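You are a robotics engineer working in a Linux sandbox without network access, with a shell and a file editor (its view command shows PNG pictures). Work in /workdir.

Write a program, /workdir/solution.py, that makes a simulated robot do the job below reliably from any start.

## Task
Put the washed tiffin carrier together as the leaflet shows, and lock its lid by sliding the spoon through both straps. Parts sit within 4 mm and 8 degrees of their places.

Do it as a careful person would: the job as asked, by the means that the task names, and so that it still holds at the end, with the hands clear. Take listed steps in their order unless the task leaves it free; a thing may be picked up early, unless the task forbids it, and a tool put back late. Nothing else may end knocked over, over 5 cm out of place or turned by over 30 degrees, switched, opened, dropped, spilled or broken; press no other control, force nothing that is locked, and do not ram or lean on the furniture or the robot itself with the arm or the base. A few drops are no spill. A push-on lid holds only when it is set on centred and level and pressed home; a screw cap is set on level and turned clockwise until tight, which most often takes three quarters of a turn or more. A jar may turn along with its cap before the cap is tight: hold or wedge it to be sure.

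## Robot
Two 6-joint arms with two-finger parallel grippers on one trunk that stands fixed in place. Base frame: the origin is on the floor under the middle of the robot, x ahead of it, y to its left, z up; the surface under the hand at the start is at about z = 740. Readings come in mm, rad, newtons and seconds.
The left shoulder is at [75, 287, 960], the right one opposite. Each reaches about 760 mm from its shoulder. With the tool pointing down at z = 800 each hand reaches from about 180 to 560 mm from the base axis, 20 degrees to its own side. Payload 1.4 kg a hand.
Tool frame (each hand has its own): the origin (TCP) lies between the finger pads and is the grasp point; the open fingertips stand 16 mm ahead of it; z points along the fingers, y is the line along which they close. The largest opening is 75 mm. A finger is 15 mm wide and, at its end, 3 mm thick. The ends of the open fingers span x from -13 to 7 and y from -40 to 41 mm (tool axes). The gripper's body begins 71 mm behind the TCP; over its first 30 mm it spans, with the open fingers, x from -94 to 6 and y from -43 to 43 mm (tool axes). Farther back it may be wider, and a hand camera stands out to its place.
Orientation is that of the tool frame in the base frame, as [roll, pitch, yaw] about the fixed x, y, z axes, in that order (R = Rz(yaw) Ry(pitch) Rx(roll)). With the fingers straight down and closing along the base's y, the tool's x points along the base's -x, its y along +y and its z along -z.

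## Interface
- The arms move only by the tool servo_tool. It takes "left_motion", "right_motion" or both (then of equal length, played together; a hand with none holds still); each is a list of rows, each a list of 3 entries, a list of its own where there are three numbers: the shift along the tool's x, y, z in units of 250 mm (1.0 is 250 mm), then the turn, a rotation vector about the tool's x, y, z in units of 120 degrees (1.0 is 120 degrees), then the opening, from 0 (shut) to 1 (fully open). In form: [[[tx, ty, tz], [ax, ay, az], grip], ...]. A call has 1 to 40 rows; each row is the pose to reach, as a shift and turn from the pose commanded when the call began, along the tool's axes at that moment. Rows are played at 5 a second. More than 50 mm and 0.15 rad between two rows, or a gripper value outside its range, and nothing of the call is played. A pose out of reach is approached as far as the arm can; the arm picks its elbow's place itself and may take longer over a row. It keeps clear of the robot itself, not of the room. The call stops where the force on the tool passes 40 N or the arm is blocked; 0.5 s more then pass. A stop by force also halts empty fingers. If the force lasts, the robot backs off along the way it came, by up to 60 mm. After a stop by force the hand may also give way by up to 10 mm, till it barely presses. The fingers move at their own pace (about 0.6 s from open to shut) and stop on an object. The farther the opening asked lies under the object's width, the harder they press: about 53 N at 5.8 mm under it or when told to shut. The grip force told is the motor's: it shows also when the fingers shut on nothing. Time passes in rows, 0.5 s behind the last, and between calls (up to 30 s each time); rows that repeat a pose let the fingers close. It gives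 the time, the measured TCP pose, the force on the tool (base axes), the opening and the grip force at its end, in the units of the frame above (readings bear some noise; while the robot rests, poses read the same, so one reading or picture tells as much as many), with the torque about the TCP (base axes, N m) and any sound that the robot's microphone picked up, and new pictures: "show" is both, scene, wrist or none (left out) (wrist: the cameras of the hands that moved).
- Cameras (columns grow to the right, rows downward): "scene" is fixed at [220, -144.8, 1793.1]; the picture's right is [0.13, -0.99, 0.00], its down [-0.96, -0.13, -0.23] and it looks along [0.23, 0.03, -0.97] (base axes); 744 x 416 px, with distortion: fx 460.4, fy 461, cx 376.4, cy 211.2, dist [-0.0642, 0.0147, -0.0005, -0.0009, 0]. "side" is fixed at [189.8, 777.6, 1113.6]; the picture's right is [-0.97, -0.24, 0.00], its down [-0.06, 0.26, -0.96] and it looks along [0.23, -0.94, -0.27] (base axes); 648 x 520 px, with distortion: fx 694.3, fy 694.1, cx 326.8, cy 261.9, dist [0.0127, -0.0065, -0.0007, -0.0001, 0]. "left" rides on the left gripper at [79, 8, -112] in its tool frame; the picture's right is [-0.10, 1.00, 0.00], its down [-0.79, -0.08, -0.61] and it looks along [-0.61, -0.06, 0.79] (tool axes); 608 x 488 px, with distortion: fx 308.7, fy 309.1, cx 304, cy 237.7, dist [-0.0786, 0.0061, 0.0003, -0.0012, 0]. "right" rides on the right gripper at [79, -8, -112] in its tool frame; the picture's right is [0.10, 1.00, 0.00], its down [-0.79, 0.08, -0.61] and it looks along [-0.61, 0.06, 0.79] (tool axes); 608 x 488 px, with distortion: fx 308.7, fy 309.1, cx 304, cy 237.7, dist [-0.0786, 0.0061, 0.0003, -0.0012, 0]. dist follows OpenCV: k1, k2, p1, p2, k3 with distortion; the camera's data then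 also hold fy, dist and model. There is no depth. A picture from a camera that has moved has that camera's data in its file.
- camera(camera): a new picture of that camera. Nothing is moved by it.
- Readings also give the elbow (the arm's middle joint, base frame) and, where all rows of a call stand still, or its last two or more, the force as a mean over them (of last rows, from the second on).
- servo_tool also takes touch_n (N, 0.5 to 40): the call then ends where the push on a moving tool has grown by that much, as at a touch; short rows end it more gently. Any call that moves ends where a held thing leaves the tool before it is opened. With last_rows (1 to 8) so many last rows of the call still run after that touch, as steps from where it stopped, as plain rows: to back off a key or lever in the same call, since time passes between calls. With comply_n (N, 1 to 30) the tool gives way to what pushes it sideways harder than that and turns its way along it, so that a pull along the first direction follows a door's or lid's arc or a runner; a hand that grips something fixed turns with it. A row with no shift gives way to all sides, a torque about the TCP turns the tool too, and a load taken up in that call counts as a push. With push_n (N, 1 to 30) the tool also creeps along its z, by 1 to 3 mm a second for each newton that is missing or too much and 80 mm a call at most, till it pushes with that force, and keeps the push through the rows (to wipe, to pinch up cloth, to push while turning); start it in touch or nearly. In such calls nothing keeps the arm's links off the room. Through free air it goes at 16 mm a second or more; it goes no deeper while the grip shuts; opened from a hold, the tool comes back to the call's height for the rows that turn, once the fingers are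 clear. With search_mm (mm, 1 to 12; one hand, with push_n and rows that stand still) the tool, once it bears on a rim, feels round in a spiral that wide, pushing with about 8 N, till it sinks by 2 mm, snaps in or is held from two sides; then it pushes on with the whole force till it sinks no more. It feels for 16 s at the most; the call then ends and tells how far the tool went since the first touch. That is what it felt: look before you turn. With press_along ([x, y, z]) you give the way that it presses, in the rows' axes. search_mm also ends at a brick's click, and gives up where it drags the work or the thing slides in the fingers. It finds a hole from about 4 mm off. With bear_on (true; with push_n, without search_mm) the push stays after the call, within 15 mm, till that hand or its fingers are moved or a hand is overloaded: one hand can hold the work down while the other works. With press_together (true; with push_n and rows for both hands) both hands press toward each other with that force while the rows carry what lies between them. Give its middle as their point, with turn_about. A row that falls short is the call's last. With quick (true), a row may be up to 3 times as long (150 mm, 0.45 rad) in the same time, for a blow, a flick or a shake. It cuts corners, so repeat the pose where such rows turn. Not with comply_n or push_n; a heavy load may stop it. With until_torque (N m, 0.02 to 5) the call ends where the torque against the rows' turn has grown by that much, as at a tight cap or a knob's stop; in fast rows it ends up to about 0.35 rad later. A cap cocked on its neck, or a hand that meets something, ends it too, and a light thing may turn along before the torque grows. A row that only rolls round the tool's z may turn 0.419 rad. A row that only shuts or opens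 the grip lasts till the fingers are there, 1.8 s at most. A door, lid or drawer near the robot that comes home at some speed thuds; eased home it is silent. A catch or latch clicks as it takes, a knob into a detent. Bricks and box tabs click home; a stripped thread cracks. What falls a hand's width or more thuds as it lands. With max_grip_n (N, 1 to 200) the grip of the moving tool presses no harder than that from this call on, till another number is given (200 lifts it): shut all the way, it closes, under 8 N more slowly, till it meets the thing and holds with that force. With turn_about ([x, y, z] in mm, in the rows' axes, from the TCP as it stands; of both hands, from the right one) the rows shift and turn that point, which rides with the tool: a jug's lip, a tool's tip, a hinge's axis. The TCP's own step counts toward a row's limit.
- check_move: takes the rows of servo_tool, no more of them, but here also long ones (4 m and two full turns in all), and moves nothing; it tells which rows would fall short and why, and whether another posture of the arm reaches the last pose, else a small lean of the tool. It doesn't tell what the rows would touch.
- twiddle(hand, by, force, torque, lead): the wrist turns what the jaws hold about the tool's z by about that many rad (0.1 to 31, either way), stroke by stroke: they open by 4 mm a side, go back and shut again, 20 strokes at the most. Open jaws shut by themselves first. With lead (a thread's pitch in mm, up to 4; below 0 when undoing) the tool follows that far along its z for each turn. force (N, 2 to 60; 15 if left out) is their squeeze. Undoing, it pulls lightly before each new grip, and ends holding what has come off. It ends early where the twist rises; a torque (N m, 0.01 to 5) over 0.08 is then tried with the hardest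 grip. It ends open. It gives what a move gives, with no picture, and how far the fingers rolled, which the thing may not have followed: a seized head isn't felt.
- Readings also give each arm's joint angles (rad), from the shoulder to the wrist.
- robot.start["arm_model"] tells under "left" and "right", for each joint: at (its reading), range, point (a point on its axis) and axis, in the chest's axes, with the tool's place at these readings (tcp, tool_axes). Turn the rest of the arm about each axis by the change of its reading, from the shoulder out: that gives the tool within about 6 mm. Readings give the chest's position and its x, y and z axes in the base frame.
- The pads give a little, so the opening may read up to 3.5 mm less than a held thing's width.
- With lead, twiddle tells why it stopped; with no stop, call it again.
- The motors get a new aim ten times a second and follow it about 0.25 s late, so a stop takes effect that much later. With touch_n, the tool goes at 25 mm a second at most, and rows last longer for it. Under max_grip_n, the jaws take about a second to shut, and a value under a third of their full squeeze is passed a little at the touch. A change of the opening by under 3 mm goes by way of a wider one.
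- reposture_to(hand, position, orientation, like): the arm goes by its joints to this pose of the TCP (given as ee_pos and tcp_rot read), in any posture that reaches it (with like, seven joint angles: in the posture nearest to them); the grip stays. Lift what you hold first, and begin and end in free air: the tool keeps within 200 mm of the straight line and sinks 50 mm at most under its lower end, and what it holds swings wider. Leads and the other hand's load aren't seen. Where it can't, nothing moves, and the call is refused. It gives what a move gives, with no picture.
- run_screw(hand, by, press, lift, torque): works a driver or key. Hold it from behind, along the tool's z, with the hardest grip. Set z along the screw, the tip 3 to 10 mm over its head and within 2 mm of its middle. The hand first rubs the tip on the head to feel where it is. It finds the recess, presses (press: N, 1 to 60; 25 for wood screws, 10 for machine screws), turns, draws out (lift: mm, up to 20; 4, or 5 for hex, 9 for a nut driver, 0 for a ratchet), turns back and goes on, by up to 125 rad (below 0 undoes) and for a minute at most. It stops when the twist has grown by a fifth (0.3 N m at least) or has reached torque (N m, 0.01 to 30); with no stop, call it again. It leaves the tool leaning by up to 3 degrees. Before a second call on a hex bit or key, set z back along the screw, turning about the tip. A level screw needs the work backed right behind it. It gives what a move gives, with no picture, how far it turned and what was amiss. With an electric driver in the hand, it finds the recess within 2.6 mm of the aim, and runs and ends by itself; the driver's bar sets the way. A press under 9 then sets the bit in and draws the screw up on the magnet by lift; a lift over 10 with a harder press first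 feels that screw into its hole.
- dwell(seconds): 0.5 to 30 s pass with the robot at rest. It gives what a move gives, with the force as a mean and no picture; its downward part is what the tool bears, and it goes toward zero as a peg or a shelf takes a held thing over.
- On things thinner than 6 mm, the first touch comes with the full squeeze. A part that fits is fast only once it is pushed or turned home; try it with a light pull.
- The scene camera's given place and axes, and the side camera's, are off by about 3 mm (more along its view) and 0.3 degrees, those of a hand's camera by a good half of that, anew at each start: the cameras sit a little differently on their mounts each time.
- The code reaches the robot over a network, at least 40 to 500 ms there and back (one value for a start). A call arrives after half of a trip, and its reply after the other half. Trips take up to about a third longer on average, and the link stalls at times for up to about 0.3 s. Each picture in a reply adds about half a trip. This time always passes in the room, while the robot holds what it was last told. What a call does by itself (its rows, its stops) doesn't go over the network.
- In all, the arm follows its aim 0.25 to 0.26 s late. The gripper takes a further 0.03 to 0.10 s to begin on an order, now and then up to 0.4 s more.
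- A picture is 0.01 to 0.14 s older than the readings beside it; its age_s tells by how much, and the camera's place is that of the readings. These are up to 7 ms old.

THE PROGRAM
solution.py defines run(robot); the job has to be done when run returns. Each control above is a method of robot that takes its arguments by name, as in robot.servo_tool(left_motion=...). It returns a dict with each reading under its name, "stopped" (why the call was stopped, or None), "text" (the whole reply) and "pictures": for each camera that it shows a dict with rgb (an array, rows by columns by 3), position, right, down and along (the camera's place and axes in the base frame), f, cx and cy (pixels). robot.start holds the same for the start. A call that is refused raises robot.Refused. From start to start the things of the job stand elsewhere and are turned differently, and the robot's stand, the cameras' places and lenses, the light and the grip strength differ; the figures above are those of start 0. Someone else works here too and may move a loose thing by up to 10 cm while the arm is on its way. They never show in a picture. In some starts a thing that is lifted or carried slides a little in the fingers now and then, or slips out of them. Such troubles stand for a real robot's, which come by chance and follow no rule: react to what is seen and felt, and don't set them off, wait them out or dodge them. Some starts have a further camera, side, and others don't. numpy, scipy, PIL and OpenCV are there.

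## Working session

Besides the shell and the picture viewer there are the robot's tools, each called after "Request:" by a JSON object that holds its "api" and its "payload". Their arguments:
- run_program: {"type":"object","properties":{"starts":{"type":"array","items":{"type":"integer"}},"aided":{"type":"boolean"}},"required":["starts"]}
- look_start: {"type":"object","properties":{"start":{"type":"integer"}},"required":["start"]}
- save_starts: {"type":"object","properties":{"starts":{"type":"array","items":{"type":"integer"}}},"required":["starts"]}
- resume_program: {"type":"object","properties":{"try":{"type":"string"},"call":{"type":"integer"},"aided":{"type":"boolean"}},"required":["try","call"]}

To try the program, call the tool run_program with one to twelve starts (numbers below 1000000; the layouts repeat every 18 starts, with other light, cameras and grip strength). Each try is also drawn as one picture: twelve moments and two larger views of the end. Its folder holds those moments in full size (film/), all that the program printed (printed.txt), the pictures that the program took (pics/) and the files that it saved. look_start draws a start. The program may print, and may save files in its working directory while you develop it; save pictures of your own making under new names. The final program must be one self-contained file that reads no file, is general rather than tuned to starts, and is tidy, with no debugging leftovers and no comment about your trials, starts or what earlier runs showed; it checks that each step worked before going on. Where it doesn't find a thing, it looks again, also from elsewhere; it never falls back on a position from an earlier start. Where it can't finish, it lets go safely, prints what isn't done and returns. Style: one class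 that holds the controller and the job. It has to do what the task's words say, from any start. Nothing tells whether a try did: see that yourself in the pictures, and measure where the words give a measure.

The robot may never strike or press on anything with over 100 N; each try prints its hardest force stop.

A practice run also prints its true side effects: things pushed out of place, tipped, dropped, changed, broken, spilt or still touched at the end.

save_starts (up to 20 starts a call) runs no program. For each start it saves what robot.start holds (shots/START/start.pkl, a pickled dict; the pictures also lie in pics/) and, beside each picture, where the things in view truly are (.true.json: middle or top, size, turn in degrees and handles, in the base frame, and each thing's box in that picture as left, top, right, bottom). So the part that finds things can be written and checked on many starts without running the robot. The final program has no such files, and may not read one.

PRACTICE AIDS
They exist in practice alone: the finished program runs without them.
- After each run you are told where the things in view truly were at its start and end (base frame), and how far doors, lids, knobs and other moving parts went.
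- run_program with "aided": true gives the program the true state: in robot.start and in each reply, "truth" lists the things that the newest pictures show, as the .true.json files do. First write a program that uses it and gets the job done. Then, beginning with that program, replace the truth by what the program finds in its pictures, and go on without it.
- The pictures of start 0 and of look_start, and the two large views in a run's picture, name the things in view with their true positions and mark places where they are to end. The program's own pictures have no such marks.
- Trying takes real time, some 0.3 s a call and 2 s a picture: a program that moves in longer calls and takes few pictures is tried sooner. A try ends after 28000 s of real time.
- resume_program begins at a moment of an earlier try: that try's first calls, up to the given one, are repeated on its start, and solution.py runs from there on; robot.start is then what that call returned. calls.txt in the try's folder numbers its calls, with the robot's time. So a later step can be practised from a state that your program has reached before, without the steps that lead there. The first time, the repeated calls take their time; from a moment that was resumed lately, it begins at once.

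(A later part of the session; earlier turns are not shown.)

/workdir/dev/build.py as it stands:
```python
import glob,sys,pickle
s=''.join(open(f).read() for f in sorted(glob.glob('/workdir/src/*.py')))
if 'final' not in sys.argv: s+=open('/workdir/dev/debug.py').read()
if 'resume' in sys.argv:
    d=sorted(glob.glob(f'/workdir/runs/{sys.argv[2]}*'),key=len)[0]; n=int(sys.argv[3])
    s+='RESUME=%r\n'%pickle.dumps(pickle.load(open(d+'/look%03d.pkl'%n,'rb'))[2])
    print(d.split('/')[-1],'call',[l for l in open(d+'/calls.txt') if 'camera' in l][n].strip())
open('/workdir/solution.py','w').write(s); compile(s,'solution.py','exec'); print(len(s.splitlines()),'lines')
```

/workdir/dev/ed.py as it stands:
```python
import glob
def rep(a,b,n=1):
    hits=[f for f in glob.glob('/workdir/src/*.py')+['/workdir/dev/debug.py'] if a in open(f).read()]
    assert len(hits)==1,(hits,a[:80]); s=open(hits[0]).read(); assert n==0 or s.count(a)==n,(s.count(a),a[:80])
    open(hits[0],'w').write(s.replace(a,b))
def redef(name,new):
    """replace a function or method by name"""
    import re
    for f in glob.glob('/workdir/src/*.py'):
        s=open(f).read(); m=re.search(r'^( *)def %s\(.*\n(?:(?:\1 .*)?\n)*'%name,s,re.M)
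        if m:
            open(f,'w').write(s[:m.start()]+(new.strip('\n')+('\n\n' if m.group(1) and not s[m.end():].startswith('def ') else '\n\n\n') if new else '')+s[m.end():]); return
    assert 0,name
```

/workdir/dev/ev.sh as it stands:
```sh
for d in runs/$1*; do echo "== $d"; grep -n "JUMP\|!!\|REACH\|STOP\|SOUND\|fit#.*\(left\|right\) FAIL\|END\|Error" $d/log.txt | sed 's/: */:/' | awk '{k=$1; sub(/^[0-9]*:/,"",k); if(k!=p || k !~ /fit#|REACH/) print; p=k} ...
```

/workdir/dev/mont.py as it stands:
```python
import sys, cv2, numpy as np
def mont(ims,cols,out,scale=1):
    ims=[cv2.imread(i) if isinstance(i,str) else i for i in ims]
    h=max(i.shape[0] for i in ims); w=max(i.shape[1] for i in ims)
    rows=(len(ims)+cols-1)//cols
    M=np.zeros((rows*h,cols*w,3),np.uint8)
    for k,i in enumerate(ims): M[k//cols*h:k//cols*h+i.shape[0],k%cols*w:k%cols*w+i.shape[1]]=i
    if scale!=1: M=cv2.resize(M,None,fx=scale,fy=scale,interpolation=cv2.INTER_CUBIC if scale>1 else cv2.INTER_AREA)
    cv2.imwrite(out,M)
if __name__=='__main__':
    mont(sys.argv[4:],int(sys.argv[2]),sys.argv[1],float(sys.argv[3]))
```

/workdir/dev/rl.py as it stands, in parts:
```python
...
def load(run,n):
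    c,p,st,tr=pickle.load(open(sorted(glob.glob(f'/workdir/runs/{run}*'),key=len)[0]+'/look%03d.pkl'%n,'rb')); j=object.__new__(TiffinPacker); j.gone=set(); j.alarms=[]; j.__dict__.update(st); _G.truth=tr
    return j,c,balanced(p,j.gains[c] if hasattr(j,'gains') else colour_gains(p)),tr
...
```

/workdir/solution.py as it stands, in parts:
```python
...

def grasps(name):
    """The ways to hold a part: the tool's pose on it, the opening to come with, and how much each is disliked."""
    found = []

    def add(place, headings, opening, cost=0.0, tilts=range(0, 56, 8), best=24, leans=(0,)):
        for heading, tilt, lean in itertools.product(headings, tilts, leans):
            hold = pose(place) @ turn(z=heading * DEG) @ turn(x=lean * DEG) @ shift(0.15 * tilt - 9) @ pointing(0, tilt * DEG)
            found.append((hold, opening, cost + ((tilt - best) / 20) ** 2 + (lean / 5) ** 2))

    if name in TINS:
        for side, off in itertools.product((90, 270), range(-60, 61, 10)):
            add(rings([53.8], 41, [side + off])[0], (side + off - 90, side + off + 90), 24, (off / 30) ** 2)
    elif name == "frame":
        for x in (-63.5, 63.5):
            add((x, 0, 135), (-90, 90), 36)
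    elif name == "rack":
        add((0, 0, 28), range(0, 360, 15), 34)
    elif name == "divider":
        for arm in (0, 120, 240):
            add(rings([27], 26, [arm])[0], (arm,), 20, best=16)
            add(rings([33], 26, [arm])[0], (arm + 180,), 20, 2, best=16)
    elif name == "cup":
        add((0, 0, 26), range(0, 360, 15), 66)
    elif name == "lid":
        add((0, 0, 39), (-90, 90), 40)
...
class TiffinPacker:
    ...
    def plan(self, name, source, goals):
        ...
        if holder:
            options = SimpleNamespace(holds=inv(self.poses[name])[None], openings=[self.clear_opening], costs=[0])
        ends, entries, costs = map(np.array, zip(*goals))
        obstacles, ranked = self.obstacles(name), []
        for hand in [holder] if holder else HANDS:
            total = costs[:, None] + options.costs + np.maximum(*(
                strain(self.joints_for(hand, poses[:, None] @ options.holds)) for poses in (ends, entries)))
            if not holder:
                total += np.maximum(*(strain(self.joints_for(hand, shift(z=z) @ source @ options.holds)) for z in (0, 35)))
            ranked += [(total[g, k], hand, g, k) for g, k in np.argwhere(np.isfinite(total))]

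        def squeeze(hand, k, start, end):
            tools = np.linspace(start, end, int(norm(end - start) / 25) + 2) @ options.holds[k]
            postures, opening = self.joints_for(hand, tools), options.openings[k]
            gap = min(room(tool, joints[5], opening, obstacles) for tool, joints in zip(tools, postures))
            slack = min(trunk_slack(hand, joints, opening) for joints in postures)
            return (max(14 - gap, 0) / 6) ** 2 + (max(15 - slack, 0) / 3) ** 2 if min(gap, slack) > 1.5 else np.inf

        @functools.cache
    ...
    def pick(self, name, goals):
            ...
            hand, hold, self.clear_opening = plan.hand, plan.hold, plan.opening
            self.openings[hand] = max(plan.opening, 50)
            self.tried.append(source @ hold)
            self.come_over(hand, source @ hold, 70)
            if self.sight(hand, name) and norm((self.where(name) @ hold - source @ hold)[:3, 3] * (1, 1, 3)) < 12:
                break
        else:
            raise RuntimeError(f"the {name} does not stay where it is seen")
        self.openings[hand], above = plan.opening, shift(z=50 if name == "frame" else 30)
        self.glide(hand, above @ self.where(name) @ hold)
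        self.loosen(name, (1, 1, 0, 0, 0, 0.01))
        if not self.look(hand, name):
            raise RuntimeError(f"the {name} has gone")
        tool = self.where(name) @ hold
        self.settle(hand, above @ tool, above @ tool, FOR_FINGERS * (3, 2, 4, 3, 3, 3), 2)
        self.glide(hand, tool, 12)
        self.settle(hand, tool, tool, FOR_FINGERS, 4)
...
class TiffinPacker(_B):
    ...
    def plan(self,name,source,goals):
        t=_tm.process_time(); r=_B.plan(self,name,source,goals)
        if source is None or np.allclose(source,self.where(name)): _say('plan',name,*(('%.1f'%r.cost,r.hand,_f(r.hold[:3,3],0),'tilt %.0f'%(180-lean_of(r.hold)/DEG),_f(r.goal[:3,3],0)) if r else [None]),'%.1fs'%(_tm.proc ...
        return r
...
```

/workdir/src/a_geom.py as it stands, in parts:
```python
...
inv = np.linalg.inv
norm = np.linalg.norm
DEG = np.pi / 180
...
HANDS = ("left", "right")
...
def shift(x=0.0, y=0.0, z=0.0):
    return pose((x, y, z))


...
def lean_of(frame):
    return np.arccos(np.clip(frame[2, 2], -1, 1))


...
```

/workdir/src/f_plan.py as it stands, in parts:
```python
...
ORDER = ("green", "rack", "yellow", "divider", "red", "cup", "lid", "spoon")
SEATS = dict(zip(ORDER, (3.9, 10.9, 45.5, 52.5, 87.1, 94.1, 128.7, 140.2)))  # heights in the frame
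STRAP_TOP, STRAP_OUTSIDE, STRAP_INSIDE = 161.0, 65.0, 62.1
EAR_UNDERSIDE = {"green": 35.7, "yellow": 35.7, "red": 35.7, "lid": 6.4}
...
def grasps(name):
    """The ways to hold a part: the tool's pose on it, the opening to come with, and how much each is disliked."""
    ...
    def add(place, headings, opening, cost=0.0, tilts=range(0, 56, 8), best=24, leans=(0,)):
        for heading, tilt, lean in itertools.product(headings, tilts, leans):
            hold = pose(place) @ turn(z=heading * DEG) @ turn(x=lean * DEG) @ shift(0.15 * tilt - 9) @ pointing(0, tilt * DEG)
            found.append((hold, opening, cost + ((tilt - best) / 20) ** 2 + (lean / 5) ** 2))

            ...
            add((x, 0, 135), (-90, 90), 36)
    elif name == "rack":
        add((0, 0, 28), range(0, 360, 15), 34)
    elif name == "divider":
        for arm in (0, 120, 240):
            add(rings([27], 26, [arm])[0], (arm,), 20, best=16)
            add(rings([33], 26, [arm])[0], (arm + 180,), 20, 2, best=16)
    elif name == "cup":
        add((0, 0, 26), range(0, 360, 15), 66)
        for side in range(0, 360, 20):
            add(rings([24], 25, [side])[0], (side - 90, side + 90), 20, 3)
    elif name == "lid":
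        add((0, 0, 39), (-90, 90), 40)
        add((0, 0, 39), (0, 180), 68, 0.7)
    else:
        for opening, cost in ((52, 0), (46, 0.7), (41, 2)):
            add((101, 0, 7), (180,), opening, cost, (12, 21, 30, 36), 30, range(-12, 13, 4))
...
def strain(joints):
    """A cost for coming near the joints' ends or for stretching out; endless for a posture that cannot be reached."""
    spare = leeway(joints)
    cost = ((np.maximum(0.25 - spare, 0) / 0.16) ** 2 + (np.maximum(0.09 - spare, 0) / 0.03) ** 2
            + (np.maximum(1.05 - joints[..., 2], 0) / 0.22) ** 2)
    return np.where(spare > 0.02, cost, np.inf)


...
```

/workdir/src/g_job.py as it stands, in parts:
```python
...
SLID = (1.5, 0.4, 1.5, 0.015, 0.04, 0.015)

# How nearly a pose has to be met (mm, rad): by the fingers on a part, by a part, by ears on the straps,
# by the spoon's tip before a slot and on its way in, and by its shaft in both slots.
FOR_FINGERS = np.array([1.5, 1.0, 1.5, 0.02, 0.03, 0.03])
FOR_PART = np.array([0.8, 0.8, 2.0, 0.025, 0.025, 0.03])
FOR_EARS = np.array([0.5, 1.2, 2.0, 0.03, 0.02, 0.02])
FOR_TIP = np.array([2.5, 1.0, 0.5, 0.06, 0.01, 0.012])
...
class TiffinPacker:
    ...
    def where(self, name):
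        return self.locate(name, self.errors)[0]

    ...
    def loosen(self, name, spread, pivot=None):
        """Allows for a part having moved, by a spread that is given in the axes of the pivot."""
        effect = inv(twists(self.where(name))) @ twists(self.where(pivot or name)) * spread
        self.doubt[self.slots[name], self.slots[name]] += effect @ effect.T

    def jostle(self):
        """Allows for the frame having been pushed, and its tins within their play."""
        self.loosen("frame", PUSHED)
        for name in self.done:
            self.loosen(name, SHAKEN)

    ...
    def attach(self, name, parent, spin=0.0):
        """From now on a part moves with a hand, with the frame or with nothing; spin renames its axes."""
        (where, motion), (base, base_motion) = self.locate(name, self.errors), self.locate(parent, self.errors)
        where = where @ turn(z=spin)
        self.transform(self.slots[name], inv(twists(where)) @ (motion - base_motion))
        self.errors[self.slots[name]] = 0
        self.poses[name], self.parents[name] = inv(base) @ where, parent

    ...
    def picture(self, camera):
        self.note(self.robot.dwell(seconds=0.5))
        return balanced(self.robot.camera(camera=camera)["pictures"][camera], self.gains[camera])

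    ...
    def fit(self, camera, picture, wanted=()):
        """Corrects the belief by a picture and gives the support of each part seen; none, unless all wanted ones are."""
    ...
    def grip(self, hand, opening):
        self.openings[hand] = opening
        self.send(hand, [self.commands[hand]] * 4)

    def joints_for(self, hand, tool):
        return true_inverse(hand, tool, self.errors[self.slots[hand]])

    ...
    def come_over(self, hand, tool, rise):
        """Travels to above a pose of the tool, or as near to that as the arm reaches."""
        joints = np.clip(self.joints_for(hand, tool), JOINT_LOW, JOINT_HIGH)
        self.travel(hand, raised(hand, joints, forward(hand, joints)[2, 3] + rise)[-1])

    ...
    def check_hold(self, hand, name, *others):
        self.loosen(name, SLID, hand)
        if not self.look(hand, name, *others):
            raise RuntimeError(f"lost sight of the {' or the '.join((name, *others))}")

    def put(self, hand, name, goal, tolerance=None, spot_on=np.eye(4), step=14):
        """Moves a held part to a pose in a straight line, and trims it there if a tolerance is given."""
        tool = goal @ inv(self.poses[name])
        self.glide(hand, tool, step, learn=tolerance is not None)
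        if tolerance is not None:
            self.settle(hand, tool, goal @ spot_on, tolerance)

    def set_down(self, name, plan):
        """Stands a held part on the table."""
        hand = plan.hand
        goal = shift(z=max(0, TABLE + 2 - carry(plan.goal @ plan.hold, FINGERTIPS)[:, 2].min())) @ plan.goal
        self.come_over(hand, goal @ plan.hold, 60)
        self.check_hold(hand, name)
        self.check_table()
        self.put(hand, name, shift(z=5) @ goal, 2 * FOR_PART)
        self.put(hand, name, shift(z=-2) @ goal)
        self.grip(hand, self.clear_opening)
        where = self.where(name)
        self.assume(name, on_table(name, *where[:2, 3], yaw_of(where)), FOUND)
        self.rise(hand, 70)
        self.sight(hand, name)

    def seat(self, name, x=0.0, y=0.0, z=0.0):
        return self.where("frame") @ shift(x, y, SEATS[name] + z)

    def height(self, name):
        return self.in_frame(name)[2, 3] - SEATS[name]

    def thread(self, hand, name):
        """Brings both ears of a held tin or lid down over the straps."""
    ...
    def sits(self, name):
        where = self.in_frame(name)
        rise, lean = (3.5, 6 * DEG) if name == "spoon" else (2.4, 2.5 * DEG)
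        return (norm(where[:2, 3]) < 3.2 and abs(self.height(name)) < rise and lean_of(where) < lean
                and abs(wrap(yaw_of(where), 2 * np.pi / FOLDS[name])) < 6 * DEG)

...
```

Request:
{"api": "resume_program", "payload": {"try": "027_start2", "call": 279, "aided": true}}

```text
start 2: the program ran to its end; ended at 789 s after 66 calls; force stops 0; side effects: none; picture: runs/028_start2/film.png
truly, at the start (base frame, mm): tiffin frame middle [582.0, 68.0, 820.0], turned -72.0 degrees; green tin middle [389.0, -184.0, 763.0], turned -5.0 degrees; yellow tin middle [556.0, 299.0, 763.0], turned -97.0 degrees; red tin middle [374.0, 301.0, 763.0], turned -153.0 degrees; rice rack middle [437.0, 124.0, 755.0], turned -82.0 degrees; divider middle [443.0, -52.0, 755.0], turned -17.0 degrees; sauce cup middle [630.0, -73.0, 754.0], turned 52.0 degrees; tiffin lid middle [580.0, -222.0, 762.0], turned 158.0 degrees; long spoon middle [335.0, 33.0, 757.0], turned -83.0 degrees; spoon rest middle [335.0, 36.0, 748.0], turned -83.0 degrees; thumb nut middle [356.0, 480.0, 748.0], turned -90.0 degrees; new washer middle [441.0, 475.0, 759.0], turned -90.0 degrees; knurled headgear middle [526.0, 465.0, 778.0], turned -90.0 degrees
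truly, at the end (base frame, mm): tiffin frame middle [473.0, -5.0, 820.0], turned -87.0 degrees; green tin middle [474.0, -7.0, 767.0], turned 93.0 degrees; yellow tin middle [474.0, -5.0, 809.0], turned -87.0 degrees; red tin middle [474.0, -4.0, 851.0], turned 93.0 degrees; rice rack middle [474.0, -6.0, 766.0], turned -108.0 degrees; divider middle [483.0, 2.0, 808.0], turned 33.0 degrees; sauce cup middle [474.0, -5.0, 849.0], turned 11.0 degrees; tiffin lid middle [580.0, -222.0, 762.0], turned 158.0 degrees; long spoon middle [335.0, 33.0, 757.0], turned -83.0 degrees; thumb nut middle [356.0, 480.0, 748.0], turned -90.0 degrees; spoon rest middle [335.0, 36.0, 748.0], turned -83.0 degrees; new washer middle [441.0, 475.0, 759.0], turned -90.0 degrees; cross handle middle [361.0, 725.0, 746.0], turned -75.0 degrees
```

```bash
cd /workdir && cut -c1-170 runs/028*/log.txt
```

```text
> install cup c0 t641
 plan cup 3.4 right [-2 -2 25] tilt 41 [471 -3 834] 0.1s
 > lower right cup c0 t641
  fit#0 right OK fra:115/77/77 cup:51/86/0
     cup hold [-1.8 0.3 24.5] lean 0.8 rel [-2.1 -5.1 82.8][-0.7 -0.4 0.1] frame [470.8 -3.6 740.0] TRUE [-1.2 -2.9 82.2] yaw -1 tilt 1
  settle [-0.0 -1.3 -1.0][-0.3 -0.2 0.1]
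  settle [0.6 -0.3 -2.2][-0.3 -0.2 0.0]
  fit#1 right OK fra:133/77/77 cup:51/84/0 lid:74/87/86
  settle [0.4 -0.0 -0.2][-0.1 -0.1 -0.1]
  settle [0.7 -0.4 -4.1][-0.1 -0.1 -0.1] x1 [0.4 -0.5 -2.1][-0.1 -0.1 0.3]
  fit#2 right OK fra:158/75/76 cup:34/79/0 lid:75/84/79
  settle [-1.1 0.5 1.2][0.2 0.1 0.3] x1 [-0.7 0.3 1.1][0.1 0.1 0.2]
  put [-0.1 1.8 4.3][0.6 0.1 -0.4] F [-0.5, 0.6, 1.7]
 BEFORE cup world est [1.7 0.3 1.3] true [5 -3 1] 1 tin [474.0, -4.0, 851.0] toolx [-0.7 0.2]
 AFTER cup world est [1.7 0.3 1.3] true [5 -3 1] 0 tin [474.0, -4.0, 851.0] toolx [-0.7 0.2]
 grip right 66 -> 65.8 0.1
 fit#3 right OK cup:89/80/0
    cup rel [2.9 5.2 1.1][0.1 -0.1 -0.0] frame [469.9 -3.0 740.0] TRUE [3.3 4.8 1.2] yaw -2 tilt 0
> install cup c19 t682
 > inspect cup c19 t682
  fit#4 left OK cup:44/65/0
     cup rel [2.8 5.7 1.0][-0.3 -0.2 0.1] frame [470.3 -3.0 740.0] TRUE [3.3 4.8 1.2] yaw -2 tilt 0
  fit#5 right OK cup:87/71/0
     cup rel [2.7 5.7 0.9][0.2 0.7 0.6] frame [470.4 -3.2 740.0] TRUE [3.3 4.8 1.2] yaw -2 tilt 0
 > pick cup  c27 t708
  plan cup 3.4 left [-4 -2 26] tilt 32 [470 -3 834] 0.8s
  fit#6 left OK cup:89/77/0
     cup rel [2.9 5.5 0.9][0.1 -0.0 1.0] frame [470.6 -3.2 740.0] TRUE [3.3 4.8 1.2] yaw -2 tilt 0
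  fit#7 scene OK fra:94/73/72 cup:16/69/0 lid:82/89/89 spo:56/87/87
  fit#8 left OK cup:78/75/0
     cup rel [3.0 5.5 0.9][0.0 0.0 1.0] frame [470.7 -3.3 740.0] TRUE [3.3 4.8 1.2] yaw -2 tilt 0
  settle [2.5 4.1 0.5][-0.4 0.1 -0.5] x1 [1.4 0.5 1.1][0.9 -0.3 -0.5]
  settle [-2.0 0.1 -0.7][0.1 -0.0 -0.1] x1 [-1.2 0.6 -0.6][-0.0 0.2 0.3]
  grip left 0 -> 48.3 59.1
  fit#9 left OK cup:54/82/0
     cup hold [-2.8 0.5 26.6] lean 1.4 rel [2.8 2.6 74.1][-1.3 0.8 1.0] frame [470.7 -3.3 740.0] TRUE [4.2 2.8 74.2] yaw -1 tilt 1
 plan cup 2.2 left [-3 1 27] tilt 32 [471 -3 834] 0.1s
 > lower left cup c43 t746
  fit#10 left OK fra:51/76/79 cup:52/82/0
     cup hold [-2.6 0.7 26.5] lean 0.1 rel [0.1 0.7 84.2][-0.1 0.2 0.1] frame [470.6 -3.3 740.0] TRUE [2.0 0.9 84.2] yaw -2 tilt 0
  settle [-0.1 0.3 -0.3][-0.1 0.2 0.1]
  settle [0.6 0.4 0.3][0.1 -0.1 -0.0]
  fit#11 left OK fra:74/77/77 cup:51/78/0
  settle [-0.8 -0.5 -1.6][-0.2 0.2 0.1] x1 [0.1 0.6 -1.0][-0.1 -0.2 0.4]
  settle [0.1 0.4 0.6][0.1 -0.0 0.1]
  fit#12 left OK fra:99/73/76 cup:42/67/0 spo:18/88/88
  settle [-0.7 -0.2 -0.9][0.0 0.0 -0.0]
  put [0.0 0.2 4.5][0.2 -0.2 0.1] F [-0.4, 1.3, 0.8]
 BEFORE cup world est [0.1 0.1 1.5] true [1 0 1] 1 tin [474.0, -4.0, 851.0] toolx [-0.5 0.7]
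 AFTER cup world est [0.1 -0.1 1.6] true [1 0 1] 0 tin [474.0, -4.0, 851.0] toolx [-0.5 0.7]
 grip left 66 -> 66.2 0.0
 fit#13 left OK cup:89/72/0
    cup rel [-0.6 1.7 0.9][-0.0 -0.2 0.4] frame [470.6 -3.6 740.0] TRUE [0.1 1.0 1.2] yaw -2 tilt 0
END t 789.1 cpu 8 pics 14 ['green', 'rack', 'yellow', 'divider', 'red', 'cup']
```

```bash
cd /workdir && for p in green rack yellow divider red lid; do echo -n "$p: "; for d in runs/027*; do grep "^ *$p rel" $d/log.txt | tail -1 | sed 's/.*rel \[[^ ]* [^ ]* \([^]]*\)\].*/\1 /' | tr -d '\n'; done; echo; done; cat > /tmp/e.py <<'E'
exec(open('/workdir/dev/ed.py').read())
rep("87.1, 94.1, 128.7","87.1, 94.9, 128.7")
redef('lower','''
    def centre(self, hand, name, height, tolerance):
        """Brings a held part to some height over its seat, after a look from just above that."""
        self.put(hand, name, self.seat(name, z=height + 4), 2 * tolerance)
        self.jostle()
        self.loosen(name, SLID, hand)
        self.fit(hand, self.picture(hand))
        self.put(hand, name, self.seat(name, z=height), tolerance)

    def lower(self, hand, name):
        """Lowers a held part between the straps; one without ears is not pressed down, which would make it skid."""
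        self.come_over(hand, self.seat(name) @ inv(self.poses[name]), STRAP_TOP + 20 - SEATS[name])
        self.check_hold(hand, name, "frame")
        self.put(hand, name, self.seat(name, z=STRAP_TOP + 8 - SEATS[name]), 3 * FOR_PART)
        if name in EAR_UNDERSIDE:
            self.thread(hand, name)
        if self.height(name) > 55:
            self.centre(hand, name, 45, FOR_PART)
        if name not in EAR_UNDERSIDE:
            self.centre(hand, name, 1.3, FOR_LANDING)
            return
        if self.height(name) > 18:
            self.centre(hand, name, 8, FOR_PART)
        for x, y in ((0, 0), (0, 2.5), (0, -2.5), (2, 0), (-2, 0)):
            self.put(hand, name, self.seat(name, x, y, -3))
            if self.height(name) < 1.8:
                break
''')
rep('''# How nearly a pose has to be met (mm, rad): by the fingers on a part, by a part, by ears on the straps,
# by the spoon's tip''','''# How nearly a pose has to be met (mm, rad): by the fingers, by a part on its way and as it lands, by ears on the straps,
# by the spoon's tip''')
rep('''FOR_EARS = np''','''FOR_LANDING = np.array([0.7, 0.7, 1.1, 0.02, 0.02, 0.03])
FOR_EARS = np''')
rep('''        self.grip(hand, self.clear_opening)
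        self.attach(name, "frame")''','''        self.grip(hand, self.clear_opening)
        self.attach(name, "frame")''')
rep("add((0, 0, 26), range(0, 360, 15), 66)","add((0, 0, 26), range(0, 360, 15), 63, best=18)")
rep('''        rise, lean = (3.5, 6 * DEG) if name == "spoon" else (2.4, 2.5 * DEG)
        return (norm(where[:2, 3]) < 3.2 and''','''        aside = 2.6 if name == "cup" else 3.2
        rise, lean = (3.5, 6 * DEG) if name == "spoon" else (2.4, 2.5 * DEG)
        return (norm(where[:2, 3]) < aside and''')
E
python3 /tmp/e.py; python3 dev/build.py
```

```text
green: -0.7 -0.5 -0.7 -0.9 -0.9 -0.8 -0.9 -0.2 -0.4 
rack: -0.3 -0.2 -0.5 -0.5 -0.5 -0.3 -0.1 -0.2 -0.3 
yellow: 0.8 0.5 0.9 0.9 0.6 0.7 1.0 0.5 0.5 
divider: 0.4 -0.3 1.1 0.0 0.6 0.8 0.7 0.6 -0.0 
red: 0.9 1.0 1.2 0.9 0.7 0.6 1.1 0.3 0.8 
lid: -0.8 -0.6 -0.7 -0.7 -0.8 -1.3 -1.1 0.1 
1753 lines
```

Request:
{"api": "run_program", "payload": {"starts": [1,13,7,20], "aided": true}}

```text
start 1: the program ran to its end; ended at 907 s after 410 calls; force stops 0; side effects: none; picture: runs/029_start1/film.png
truly, at the start (base frame, mm): tiffin frame middle [596.0, 62.0, 820.0], turned -161.0 degrees; green tin middle [393.0, -206.0, 763.0], turned -178.0 degrees; yellow tin middle [587.0, 261.0, 763.0], turned -19.0 degrees; red tin middle [398.0, 324.0, 763.0], turned -161.0 degrees; rice rack middle [431.0, 152.0, 755.0], turned -96.0 degrees; divider middle [437.0, 1.0, 755.0], turned 151.0 degrees; sauce cup middle [536.0, -61.0, 754.0], turned -100.0 degrees; tiffin lid middle [554.0, -198.0, 762.0], turned -1.0 degrees; long spoon middle [326.0, 32.0, 757.0], turned -93.0 degrees; spoon rest middle [326.0, 35.0, 748.0], turned -93.0 degrees; thumb nut middle [356.0,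 480.0, 748.0], turned -90.0 degrees; new washer middle [441.0, 475.0, 759.0], turned -90.0 degrees; knurled headgear middle [526.0, 465.0, 778.0], turned -90.0 degrees
truly, at the end (base frame, mm): tiffin frame middle [451.0, 6.0, 820.0], turned -94.0 degrees; green tin middle [450.0, 7.0, 767.0], turned -94.0 degrees; yellow tin middle [451.0, 6.0, 809.0], turned -94.0 degrees; red tin middle [451.0, 6.0, 851.0], turned 85.0 degrees; rice rack middle [453.0, 8.0, 766.0], turned 171.0 degrees; divider middle [442.0, 14.0, 808.0], turned 146.0 degrees; sauce cup middle [451.0, 5.0, 849.0], turned -72.0 degrees; tiffin lid middle [452.0, 7.0, 890.0], turned -94.0 degrees; long spoon middle [449.0, -14.0, 881.0], turned -94.0 degrees; thumb nut middle [356.0, 480.0, 748.0], turned -90.0 degrees; spoon rest middle [326.0, 35.0, 748.0], turned -93.0 degrees; new washer middle [441.0, 475.0, 759.0], turned -90.0 degrees; cross handle middle [361.0, 725.0, 746.0], turned -75.0 degrees
Trying again: the frame is not where it was.

start 13: the program ran to its end; ended at 326 s after 148 calls; force stops 0; side effects: none; picture: runs/029_start13/film.png
truly, at the start (base frame, mm): tiffin frame middle [596.0, 137.0, 820.0], turned 165.0 degrees; green tin middle [395.0, -188.0, 763.0], turned -11.0 degrees; yellow tin middle [570.0, 301.0, 763.0], turned 175.0 degrees; red tin middle [406.0, 343.0, 763.0], turned -97.0 degrees; rice rack middle [447.0, 91.0, 755.0], turned -81.0 degrees; divider middle [439.0, -47.0, 755.0], turned -24.0 degrees; sauce cup middle [545.0, -23.0, 754.0], turned 100.0 degrees; tiffin lid middle [593.0, -193.0, 762.0], turned 9.0 degrees; long spoon middle [314.0, 72.0, 757.0], turned -88.0 degrees; spoon rest middle [314.0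, 75.0, 748.0], turned -88.0 degrees; thumb nut middle [356.0, 480.0, 748.0], turned -90.0 degrees; new washer middle [441.0, 475.0, 759.0], turned -90.0 degrees; knurled headgear middle [526.0, 465.0, 778.0], turned -90.0 degrees
truly, at the end (base frame, mm): tiffin frame middle [596.0, 137.0, 820.0], turned 165.0 degrees; green tin middle [395.0, -188.0, 763.0], turned -11.0 degrees; yellow tin middle [570.0, 301.0, 763.0], turned 175.0 degrees; red tin middle [406.0, 343.0, 763.0], turned -97.0 degrees; rice rack middle [447.0, 91.0, 755.0], turned -81.0 degrees; divider middle [379.0, 181.0, 755.0], turned -121.0 degrees; sauce cup middle [325.0, -107.0, 754.0], turned 10.0 degrees; tiffin lid middle [593.0, -193.0, 762.0], turned 9.0 degrees; long spoon middle [314.0, 72.0, 757.0], turned -88.0 degrees; thumb nut middle [356.0, 480.0, 748.0], turned -90.0 degrees; spoon rest middle [314.0, 75.0, 748.0], turned -88.0 degrees; new washer middle [441.0, 475.0, 759.0], turned -90.0 degrees; cross handle middle [361.0, 725.0, 746.0], turned -75.0 degrees
Trying again: the left hand does not reach.
Trying again: the left hand does not reach.
Trying again: the left hand does not reach.
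Trying again: the left hand does not reach.
Trying again: the left hand does not reach.
Trying again: the left hand does not reach.
Trying again: the left hand does not reach.
Trying again: the left hand does not reach.
Stopped: the green could not be put in its place. Not done: green, rack, yellow, divider, red, cup, lid, spoon.

start 7: the program ran to its end; ended at 814 s after 354 calls; force stops 0; side effects: none; picture: runs/029_start7/film.png
truly, at the start (base frame, mm): tiffin frame middle [542.0, -80.0, 820.0], turned -91.0 degrees; green tin middle [338.0, -406.0, 763.0], turned 143.0 degrees; yellow tin middle [500.0, 149.0, 763.0], turned -96.0 degrees; red tin middle [335.0, 141.0, 763.0], turned 122.0 degrees; rice rack middle [420.0, -128.0, 755.0], turned -90.0 degrees; divider middle [359.0, -249.0, 755.0], turned -91.0 degrees; sauce cup middle [509.0, -244.0, 754.0], turned -124.0 degrees; tiffin lid middle [539.0, -381.0, 762.0], turned -6.0 degrees; long spoon middle [269.0, -119.0, 757.0], turned -95.0 degrees; spoon rest middle [269.0, -116.0, 748.0], turned -95.0 degrees; thumb nut middle [306.0, 280.0, 748.0], turned -90.0 degrees; new washer middle [391.0, 275.0, 759.0], turned -90.0 degrees; knurled headgear middle [476.0, 265.0, 778.0], turned -90.0 degrees
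truly, at the end (base frame, mm): tiffin frame middle [427.0, 0.0, 820.0], turned -89.0 degrees; green tin middle [428.0, -1.0, 767.0], turned -89.0 degrees; yellow tin middle [427.0, 0.0, 809.0], turned -89.0 degrees; red tin middle [426.0, -1.0, 851.0], turned 90.0 degrees; rice rack middle [428.0, 2.0, 766.0], turned -90.0 degrees; divider middle [427.0, -12.0, 808.0], turned -90.0 degrees; sauce cup middle [429.0, 0.0, 849.0], turned -73.0 degrees; tiffin lid middle [425.0, -1.0, 890.0], turned 91.0 degrees; long spoon middle [426.0, -21.0, 881.0], turned -89.0 degrees; spoon rest middle [269.0, -116.0, 748.0], turned -95.0 degrees; cross handle middle [311.0, 525.0, 746.0], turned -75.0 degrees; thumb nut middle [306.0, 280.0, 748.0], turned -90.0 degrees; scrap tray middle [441.0, 565.0, 753.0], turned -88.0 degrees

start 20: the program ran to its end; ended at 772 s after 406 calls; force stops 0; side effects: none; picture: runs/029_start20/film.png
truly, at the start (base frame, mm): tiffin frame middle [582.0, 67.0, 820.0], turned -72.0 degrees; green tin middle [389.0, -184.0, 763.0], turned -5.0 degrees; yellow tin middle [556.0, 299.0, 763.0], turned -97.0 degrees; red tin middle [374.0, 301.0, 763.0], turned -153.0 degrees; rice rack middle [437.0, 124.0, 755.0], turned -82.0 degrees; divider middle [443.0, -52.0, 755.0], turned -17.0 degrees; sauce cup middle [630.0, -73.0, 754.0], turned 52.0 degrees; tiffin lid middle [580.0, -222.0, 762.0], turned 158.0 degrees; long spoon middle [335.0, 33.0, 757.0], turned -83.0 degrees; spoon rest middle [335.0, 36.0, 748.0], turned -83.0 degrees; thumb nut middle [356.0, 480.0, 748.0], turned -90.0 degrees; new washer middle [441.0, 475.0, 759.0], turned -90.0 degrees; knurled headgear middle [526.0, 465.0, 778.0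], turned -90.0 degrees
truly, at the end (base frame, mm): tiffin frame middle [474.0, -10.0, 820.0], turned -90.0 degrees; green tin middle [474.0, -10.0, 767.0], turned 90.0 degrees; yellow tin middle [474.0, -10.0, 809.0], turned -89.0 degrees; red tin middle [473.0, -9.0, 851.0], turned 91.0 degrees; rice rack middle [475.0, -10.0, 766.0], turned -110.0 degrees; divider middle [484.0, -2.0, 808.0], turned 30.0 degrees; sauce cup middle [474.0, -9.0, 849.0], turned 110.0 degrees; tiffin lid middle [474.0, -10.0, 890.0], turned 90.0 degrees; long spoon middle [474.0, -30.0, 881.0], turned -89.0 degrees; thumb nut middle [356.0, 480.0, 748.0], turned -90.0 degrees; spoon rest middle [335.0, 36.0, 748.0], turned -83.0 degrees; new washer middle [441.0, 475.0, 759.0], turned -90.0 degrees; cross handle middle [361.0, 725.0, 746.0], turned -75.0 degrees
```

```bash
cd /workdir && bash dev/ev.sh 029; grep -h BEFORE runs/029*/log.txt | sed 's/ tin .*//; s/ *BEFORE//' | sort; ls runs/029_start1 | grep -v look; cat runs/029_start1/printed.txt
```

```text
== runs/029_start1
33:JUMP frame [596.0, 62.0, 820.0] -161.0 -> [551.0, 147.0, 820.0] -159.0 0
47:!! the frame is not where it was
380:END t 906.9 cpu 52 pics 104 ['green', 'rack', 'yellow', 'divider', 'red', 'cup', 'lid', 'spoon']
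== runs/029_start13
74:!! the left hand does not reach
100:!! the left hand does not reach
126:!! the left hand does not reach
152:!! the left hand does not reach
178:!! the left hand does not reach
204:!! the left hand does not reach
230:!! the left hand does not reach
256:!! the left hand does not reach
259:END t 326.3 cpu 31 pics 40 []
== runs/029_start20
120:JUMP rack [437.0, 124.0, 755.0] -82.0 -> [537.0, 114.0, 755.0] -81.0 0
121:fit#27 left FAIL rac?64/9/0
363:END t 771.8 cpu 53 pics 101 ['green', 'rack', 'yellow', 'divider', 'red', 'cup', 'lid', 'spoon']
== runs/029_start7
321:END t 813.3 cpu 45 pics 89 ['green', 'rack', 'yellow', 'divider', 'red', 'cup', 'lid', 'spoon']
 cup world est [-0.0 -0.4 0.5] true [0 1 0] 1
 cup world est [-0.0 0.4 2.0] true [0 -1 1] 1
 cup world est [0.7 0.6 2.4] true [2 -1 2] 0
 divider world est [-0.2 -0.3 1.1] true [-0 2 1] 0
 divider world est [0.3 0.2 1.8] true [1 1 1] 0
 divider world est [0.3 0.3 1.1] true [0 -0 1] 1
 rack world est [0.4 -0.2 2.3] true [1 0 1] 0
 rack world est [0.4 0.6 2.0] true [0 1 1] 0
 rack world est [0.6 -0.7 1.4] true [2 2 -0] 0
calls.txt
film
film.png
log.txt
pics
printed.txt
sends.pkl
solution.py
Trying again: the frame is not where it was.
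```

```bash
cd /workdir && sed -n 52,101p runs/029_start13/log.txt | cut -c1-150 | awk '{k=$0; sub(/ [0-9.]*s$/,"",k); if(!(k in s)) print; s[k]=1}'; sed -n 38,75p src/e_bent.py
```

```text
   fit#10 left OK cup:89/84/0
   fit#11 scene OK fra:170/84/83 gre:139/78/88 rac:14/89/0 yel:136/80/88 div:41/80/0 red:126/83/89 lid:19/89/89
   fit#12 left OK cup:89/82/0
   settle [-2.0 5.4 -2.8][-0.4 -0.1 -0.6] x1 [-3.1 0.7 -2.2][1.3 -0.4 -0.8]
   settle [1.4 -0.7 -0.2][0.1 0.2 0.1]
   grip left 0 -> 47.5 57.9
   fit#13 left OK cup:48/82/0
      cup hold [-4.3 1.4 23.6] lean 0.5 tilt 0
  plan cup 0.6 left [-4 1 24] tilt 32 [324 -108 740] 0.0s
  > set_down cup  c51 t111
   fit#14 left OK cup:49/85/0
      cup hold [-4.7 1.7 23.9] lean 1.6 tilt 1
   fit#15 scene OK fra:170/82/81 rac:45/88/0 yel:136/79/88 div:50/83/0 red:126/83/89 lid:83/87/89 spo:30/88/89
   settle [0.7 1.0 1.0][0.1 0.2 0.0]
   put [1.0 1.3 2.4][0.1 -0.1 0.1] F [0.8, -1.2, 1.9]
   grip left 63 -> 62.5 0.1
   fit#16 left OK cup:89/80/0
  > pick frame  c62 t132
   plan frame 7.6 left [-64 -8 135] tilt 8 [456 -40 740] 0.0s
   fit#17 left OK fra:138/78/74
   fit#18 scene OK gre:139/78/88 rac:26/89/0 yel:87/77/88 red:76/82/89 cup:84/86/0 lid:83/88/89 spo:46/88/88
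   !! the left hand does not reach
> recover c67 t144
 grip left 36 -> 35.5 0.1
 fit#19 scene OK fra:170/84/83 gre:139/78/88 rac:56/88/0 yel:136/80/88 div:49/83/0 red:125/83/89 cup:84/87/0 lid:83/87/89 spo:58/88/88
> install green c73 t157
 > station_frame c73 t157
  plan green 0.0 right [5 54 41] tilt 24 [396 -189 740] 0.0s
  plan rack 0.0 left [-5 0 28] tilt 24 [448 91 740] 0.0s
  plan yellow 0.0 left [-5 54 41] tilt 24 [570 301 740] 0.1s
  plan divider 0.0 left [20 0 26] tilt 16 [385 191 740] 0.0s
  plan red 0.0 left [-5 54 41] tilt 24 [405 343 740] 0.0s
  plan cup 0.0 left [-6 -2 26] tilt 16 [327 -108 740] 0.1s
  plan lid 0.7 right [-5 0 39] tilt 24 [595 -194 740] 0.0s
  plan cup 0.0 left [-7 0 26] tilt 16 [327 -108 740] 0.1s
  > pick frame  c73 t157
   plan frame 13.1 left [-64 -9 135] tilt 0 [452 -40 740] 0.0s
   fit#20 left OK fra:158/82/80
   fit#21 scene OK gre:139/78/88 rac:42/88/0 yel:53/78/88 red:63/84/89 cup:84/87/0 lid:83/87/89 spo:50/88/88
> recover c78 t167
    """Postures that lift the tool to a level, drawing it in where it would leave the arm's reach."""
    tool = forward(hand, joints)
    way = [joints]
    for rise in np.linspace(0, level - tool[2, 3], max(0, int((level - tool[2, 3]) / 25 + 1.9)))[1:]:
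        inward = np.arange(0, 250, 5)[:, None] * (-np.cos(joints[0]), -np.sin(joints[0]), 0)
        options = inverse(hand, np.array([shift(x, y, rise) @ tool for x, y, _ in inward]))
        way.append(np.clip(options[np.argmax(options[:, 2] > JOINT_LOW[2])], JOINT_LOW, JOINT_HIGH))
    return way


def paced(hand, postures, step):
    """A way through some postures in steps of about so many mm, easing in and out."""
    dense = np.concatenate([np.linspace(a, b, 12) for a, b in zip(postures, postures[1:])])
    tools = forward(hand, dense)
    moves = inv(tools[:-1]) @ tools[1:]
    lengths = np.maximum(norm(moves[:, :3, 3], axis=1), 300 * norm(rotvec(moves), axis=1))
    gone = np.r_[0, np.cumsum(lengths + 1e-9)]
    count = int(gone[-1] / step) + 3
    speed = np.minimum(np.minimum(np.arange(count), np.arange(count)[::-1]) + 1, 3)
    return np.array([np.interp(np.cumsum(speed) / speed.sum() * gone[-1], gone, joint) for joint in dense.T]).T


def as_row(move, grip):
    return [(move[:3, 3] / 250).tolist(), (rotvec(move) / (120 * DEG)).tolist(), grip]


def trim(joints, effects, miss):
    """The posture that best makes up for a miss, given that each joint that moves adds a jerk of its own."""
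    jerks = np.array([0.0015, 0.003, 0.0035, 0.002, 0.0015, 0.0015])
    best = (np.inf, None)
    for used in list(itertools.product((0, 1), repeat=6))[1:]:
        turns = np.linalg.lstsq(effects * used, miss, rcond=None)[0]
        scatter = jerks * used * (1 + 0.5 * (abs(turns) < jerks))
        cost = ((miss - effects @ turns) ** 2).sum() + ((effects * scatter) ** 2).sum()
        best = min(best, (cost + 1e3 * max(0.02 - leeway(joints + turns), 0), turns), key=lambda option: option[0])
    return joints + best[1]
```

```bash
cd /workdir && grep -h "pick frame" -A1 runs/027*/log.txt runs/029_start{1,7,20}/log.txt runs/017*/log.txt | grep plan | sort -k3 -n | awk '{printf "%s %s t%s; ", $3,$4,$9}'; cat > /tmp/a.py <<'E'
exec(open('/workdir/dev/rl.py').read())
j,c,p,tr=load('029_start13',17)
o=grasps('frame'); src=j.where('frame'); print()
for h in HANDS:
    for k,hold in enumerate(o.holds):
        qs=[j.joints_for(h,shift(z=z)@src@hold) for z in (0,35,50)]
        if np.isfinite(strain(qs[0])): print(h,k,hold[:3,3],round(180-lean_of(hold)/DEG),[round(float(strain(q)),1) for q in qs],qs[0],qs[2])
E
python3 /tmp/a.py
```

```text
('0.0', 'left', t24',; ('0.0', 'right', t24',; ('0.0', 'right', t24',; ('0.0', 'right', t24',; ('0.0', 'right', t24',; ('0.1', 'left', t24',; ('0.2', 'right', t32',; ('0.2', 'right', t32',; ('2.3', 'left', t8',; 0.0 right t24; 0.0 right t24; 0.0 right t24; 0.0 right t24; 0.0 right t24; 0.2 left t32; 0.2 right t32; 0.2 right t32; 0.3 left t32; 0.3 left t32; 0.6 left t40; 0.6 left t32; 7.0 left t8; 
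left 0 [-63.5   9.  135. ] 0 [1.5, 9.5, inf] [-0.41  0.98  0.78  1.32 -0.05  1.44] [-0.41  1.08  0.39  1.62 -0.05  1.45]
left 1 [-63.5   7.8 135. ] 8 [1.3, 8.0, inf] [-0.36  0.97  0.8   1.32  0.09  1.49] [-0.36  1.06  0.42  1.6   0.09  1.49]
left 2 [-63.5   6.6 135. ] 16 [1.3, 8.3, inf] [-0.32  0.96  0.81  1.32  0.23  1.53] [-0.31  1.05  0.43  1.6   0.23  1.53]
left 3 [-63.5   5.4 135. ] 24 [1.4, 10.9, inf] [-0.27  0.97  0.8   1.34  0.37  1.58] [-0.27  1.06  0.42  1.62  0.37  1.58]
left 4 [-63.5   4.2 135. ] 32 [1.8, inf, inf] [-0.22  0.99  0.78  1.37  0.51  1.64] [-0.22  1.1   0.36  1.67  0.51  1.64]
left 5 [-63.5   3.  135. ] 40 [2.8, inf, inf] [-0.18  1.03  0.73  1.42  0.64  1.7 ] [-0.18  1.18  0.24  1.77  0.64  1.7 ]
left 6 [-63.5   1.8 135. ] 48 [9.1, inf, inf] [-0.14  1.1   0.66  1.51  0.77  1.78] [-0.14  1.21  0.24  1.81  0.77  1.78]
left 7 [-63.5  -9.  135. ] 0 [0.8, 3.9, inf] [-0.25  0.95  0.86  1.29 -0.06 -1.54] [-0.25  1.    0.56  1.54 -0.06 -1.54]
left 8 [-63.5  -7.8 135. ] 8 [0.9, 5.8, inf] [-0.3   0.95  0.84  1.31 -0.19 -1.59] [-0.3   1.01  0.52  1.57 -0.19 -1.59]
left 9 [-63.5  -6.6 135. ] 16 [1.3, inf, inf] [-0.34  0.96  0.81  1.35 -0.33 -1.64] [-0.34  1.04  0.44  1.63 -0.33 -1.63]
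left 10 [-63.5  -5.4 135. ] 24 [2.1, inf, inf] [-0.39  0.99  0.76  1.39 -0.47 -1.69] [-0.39  1.15  0.24  1.75 -0.47 -1.69]
left 11 [-63.5  -4.2 135. ] 32 [4.0, inf, inf] [-0.43  1.03  0.7   1.46 -0.61 -1.75] [-0.43  1.16  0.24  1.78 -0.61 -1.75]
```

```bash
cd /workdir && cat > /tmp/e.py <<'E'
exec(open('/workdir/dev/ed.py').read())
rep("""            add((x, 0, 135), (-90, 90), 36)
""","""            add((x, 0, 135), (-90, 90), 36)
            add((x, 0, 130), (0, 180), 44, 2.5, range(0, 40, 8), 16)
""")
rep("""shift(z=50 if name == "frame" else 30)""","""shift(z=hover(name))""")
rep("""                total += np.maximum(*(strain(self.joints_for(hand, shift(z=z) @ source @ options.holds)) for z in (0, 35)))
""","""                total += np.maximum(*(strain(self.joints_for(hand, shift(z=z) @ source @ options.holds))
                                      for z in (0, hover(name) + 5)))
""")
rep('''def grasps(name):''','''def hover(name):
    """How far over its hold on a part the fingertips are clear of it."""
    return 52 if name == "frame" else 30


def grasps(name):''')
rep("if source is None or np.allclose(source,self.where(name)):","if (source is None or np.allclose(source,self.where(name))) and not (source is not None and goals[0][0] is source):")
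E
python3 /tmp/e.py; python3 dev/build.py; echo "ORDER=ORDER" >> solution.py
```

```text
1760 lines
```

Request:
{"api": "run_program", "payload": {"starts": [13,19], "aided": true}}

```text
start 13: the program ran to its end; ended at 947 s after 490 calls; force stops 0; side effects: none; picture: runs/030_start13/film.png
truly, at the start (base frame, mm): tiffin frame middle [596.0, 137.0, 820.0], turned 165.0 degrees; green tin middle [395.0, -188.0, 763.0], turned -11.0 degrees; yellow tin middle [570.0, 301.0, 763.0], turned 175.0 degrees; red tin middle [406.0, 343.0, 763.0], turned -97.0 degrees; rice rack middle [447.0, 91.0, 755.0], turned -81.0 degrees; divider middle [439.0, -47.0, 755.0], turned -24.0 degrees; sauce cup middle [545.0, -23.0, 754.0], turned 100.0 degrees; tiffin lid middle [593.0, -193.0, 762.0], turned 9.0 degrees; long spoon middle [314.0, 72.0, 757.0], turned -88.0 degrees; spoon rest middle [314.0, 75.0, 748.0], turned -88.0 degrees; thumb nut middle [356.0, 480.0, 748.0], turned -90.0 degrees; new washer middle [441.0, 475.0, 759.0], turned -90.0 degrees; knurled headgear middle [526.0, 465.0, 778.0], turned -90.0 degrees
truly, at the end (base frame, mm): tiffin frame middle [458.0, -39.0, 820.0], turned 91.0 degrees; green tin middle [458.0, -40.0, 767.0], turned 90.0 degrees; yellow tin middle [459.0, -39.0, 809.0], turned 91.0 degrees; red tin middle [458.0, -39.0, 851.0], turned 90.0 degrees; rice rack middle [458.0, -39.0, 766.0], turned -91.0 degrees; divider middle [468.0, -33.0, 808.0], turned 30.0 degrees; sauce cup middle [458.0, -40.0, 849.0], turned 8.0 degrees; tiffin lid middle [456.0, -40.0, 890.0], turned 91.0 degrees; long spoon middle [457.0, -60.0, 881.0], turned -90.0 degrees; thumb nut middle [356.0, 480.0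, 748.0], turned -90.0 degrees; spoon rest middle [314.0, 75.0, 748.0], turned -88.0 degrees; new washer middle [441.0, 475.0, 759.0], turned -90.0 degrees; cross handle middle [361.0, 725.0, 746.0], turned -75.0 degrees

start 19: the program ran to its end; ended at 905 s after 428 calls; force stops 0; side effects: none; picture: runs/030_start19/film.png
truly, at the start (base frame, mm): tiffin frame middle [596.0, 61.0, 820.0], turned -161.0 degrees; green tin middle [393.0, -206.0, 763.0], turned -178.0 degrees; yellow tin middle [587.0, 261.0, 763.0], turned -19.0 degrees; red tin middle [398.0, 324.0, 763.0], turned -161.0 degrees; rice rack middle [432.0, 152.0, 755.0], turned -96.0 degrees; divider middle [437.0, 1.0, 755.0], turned 151.0 degrees; sauce cup middle [536.0, -61.0, 754.0], turned -100.0 degrees; tiffin lid middle [554.0, -198.0, 762.0], turned -1.0 degrees; long spoon middle [326.0, 32.0, 757.0], turned -93.0 degrees; spoon rest middle [326.0, 35.0, 748.0], turned -93.0 degrees; thumb nut middle [356.0, 480.0, 748.0], turned -90.0 degrees; new washer middle [441.0, 475.0, 759.0], turned -90.0 degrees; knurled headgear middle [526.0, 465.0, 778.0], turned -90.0 degrees; bell cover middle [596.0, 550.0, 760.0], turned -90.0 degrees
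truly, at the end (base frame, mm): tiffin frame middle [453.0, 3.0, 820.0], turned -89.0 degrees; green tin middle [454.0, 4.0, 767.0], turned -89.0 degrees; yellow tin middle [454.0, 3.0, 809.0], turned -89.0 degrees; red tin middle [452.0, 3.0, 851.0], turned 91.0 degrees; rice rack middle [452.0, 2.0, 766.0], turned 175.0 degrees; divider middle [445.0, 10.0, 808.0], turned 151.0 degrees; sauce cup middle [456.0, 2.0, 849.0], turned -154.0 degrees; tiffin lid middle [454.0, 3.0, 890.0], turned -89.0 degrees; long spoon middle [453.0, -17.0, 881.0], turned -89.0 degrees; thumb nut middle [356.0, 480.0, 748.0], turned -90.0 degrees; spoon rest middle [326.0, 35.0, 748.0], turned -93.0 degrees; new washer middle [441.0, 475.0, 759.0], turned -90.0 degrees
```

```bash
cd /workdir && bash dev/ev.sh 030; for d in runs/030*; do awk '/> pick frame/{f=1} /> pick green/{f=0} f' $d/log.txt | grep -v "scene" | cut -c1-130 | head -24; done
```

```text
== runs/030_start13
377:END t 947.3 cpu 70 pics 117 ['green', 'rack', 'yellow', 'divider', 'red', 'cup', 'lid', 'spoon']
== runs/030_start19
350:END t 904.5 cpu 51 pics 107 ['green', 'rack', 'yellow', 'divider', 'red', 'cup', 'lid', 'spoon']
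  > pick frame  c69 t148
   plan frame 2.7 left [-69 0 130] tilt 24 [456 -40 740] 0.0s
   fit#17 left OK fra:164/79/77
   fit#19 left OK fra:118/82/79
   settle [0.2 -3.2 0.6][0.4 0.1 0.2] x1 [0.1 -0.4 0.6][-0.6 0.0 0.2]
   settle [-2.2 -0.6 -1.7][0.1 -0.1 0.0] x1 [-1.2 0.3 -1.2][-0.2 0.0 0.0]
   grip left 0 -> 17.5 58.1
   fit#20 left OK fra:72/80/74
      frame hold [-67.5 -1.0 132.2] lean 0.2 tilt 0
  plan frame 0.0 left [-67 -1 132] tilt 24 [456 -40 740] 0.0s
  > set_down frame  c84 t174
   fit#21 left OK fra:73/78/71
      frame hold [-67.8 -1.0 131.7] lean 0.4 tilt 1
   settle [1.0 3.9 3.9][0.6 -0.3 0.1] x1 [-0.1 -0.1 2.6][-0.1 -0.3 0.1]
   put [-0.2 2.6 3.4][0.5 -0.0 0.1] F [0.2, -0.2, -2.5]
   grip left 44 -> 44.5 0.1
   fit#23 left OK fra:118/79/76
 > station_frame c96 t196
  > pick frame  c37 t92
   plan frame 0.6 left [-64 3 135] tilt 40 [448 0 740] 0.0s
   fit#10 left OK fra:53/78/78
   fit#12 left OK fra:71/75/74
   settle [2.9 -0.6 0.8][0.3 0.4 0.0]
   settle [-0.5 0.8 -0.1][-0.1 -0.1 0.1]
   grip left 0 -> 2.8 51.2
   fit#13 left OK fra:87/78/76
      frame hold [-62.4 1.3 134.9] lean 1.3 tilt 1
  plan frame 0.0 left [-62 1 135] tilt 40 [448 0 740] 0.0s
  > set_down frame  c50 t115
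   fit#14 left OK fra:87/78/76
      frame hold [-62.2 0.9 135.0] lean 0.4 tilt 1
   settle [-4.7 -1.1 3.3][-0.2 0.7 -0.3] x2 [-0.6 0.9 0.6][0.1 -0.1 -0.2]
   put [-1.9 -1.2 3.5][-0.3 0.3 -0.0] F [0.6, -0.6, -2.3]
   grip left 36 -> 35.8 0.1
   fit#16 left OK fra:51/75/75
 > station_frame c63 t143
```

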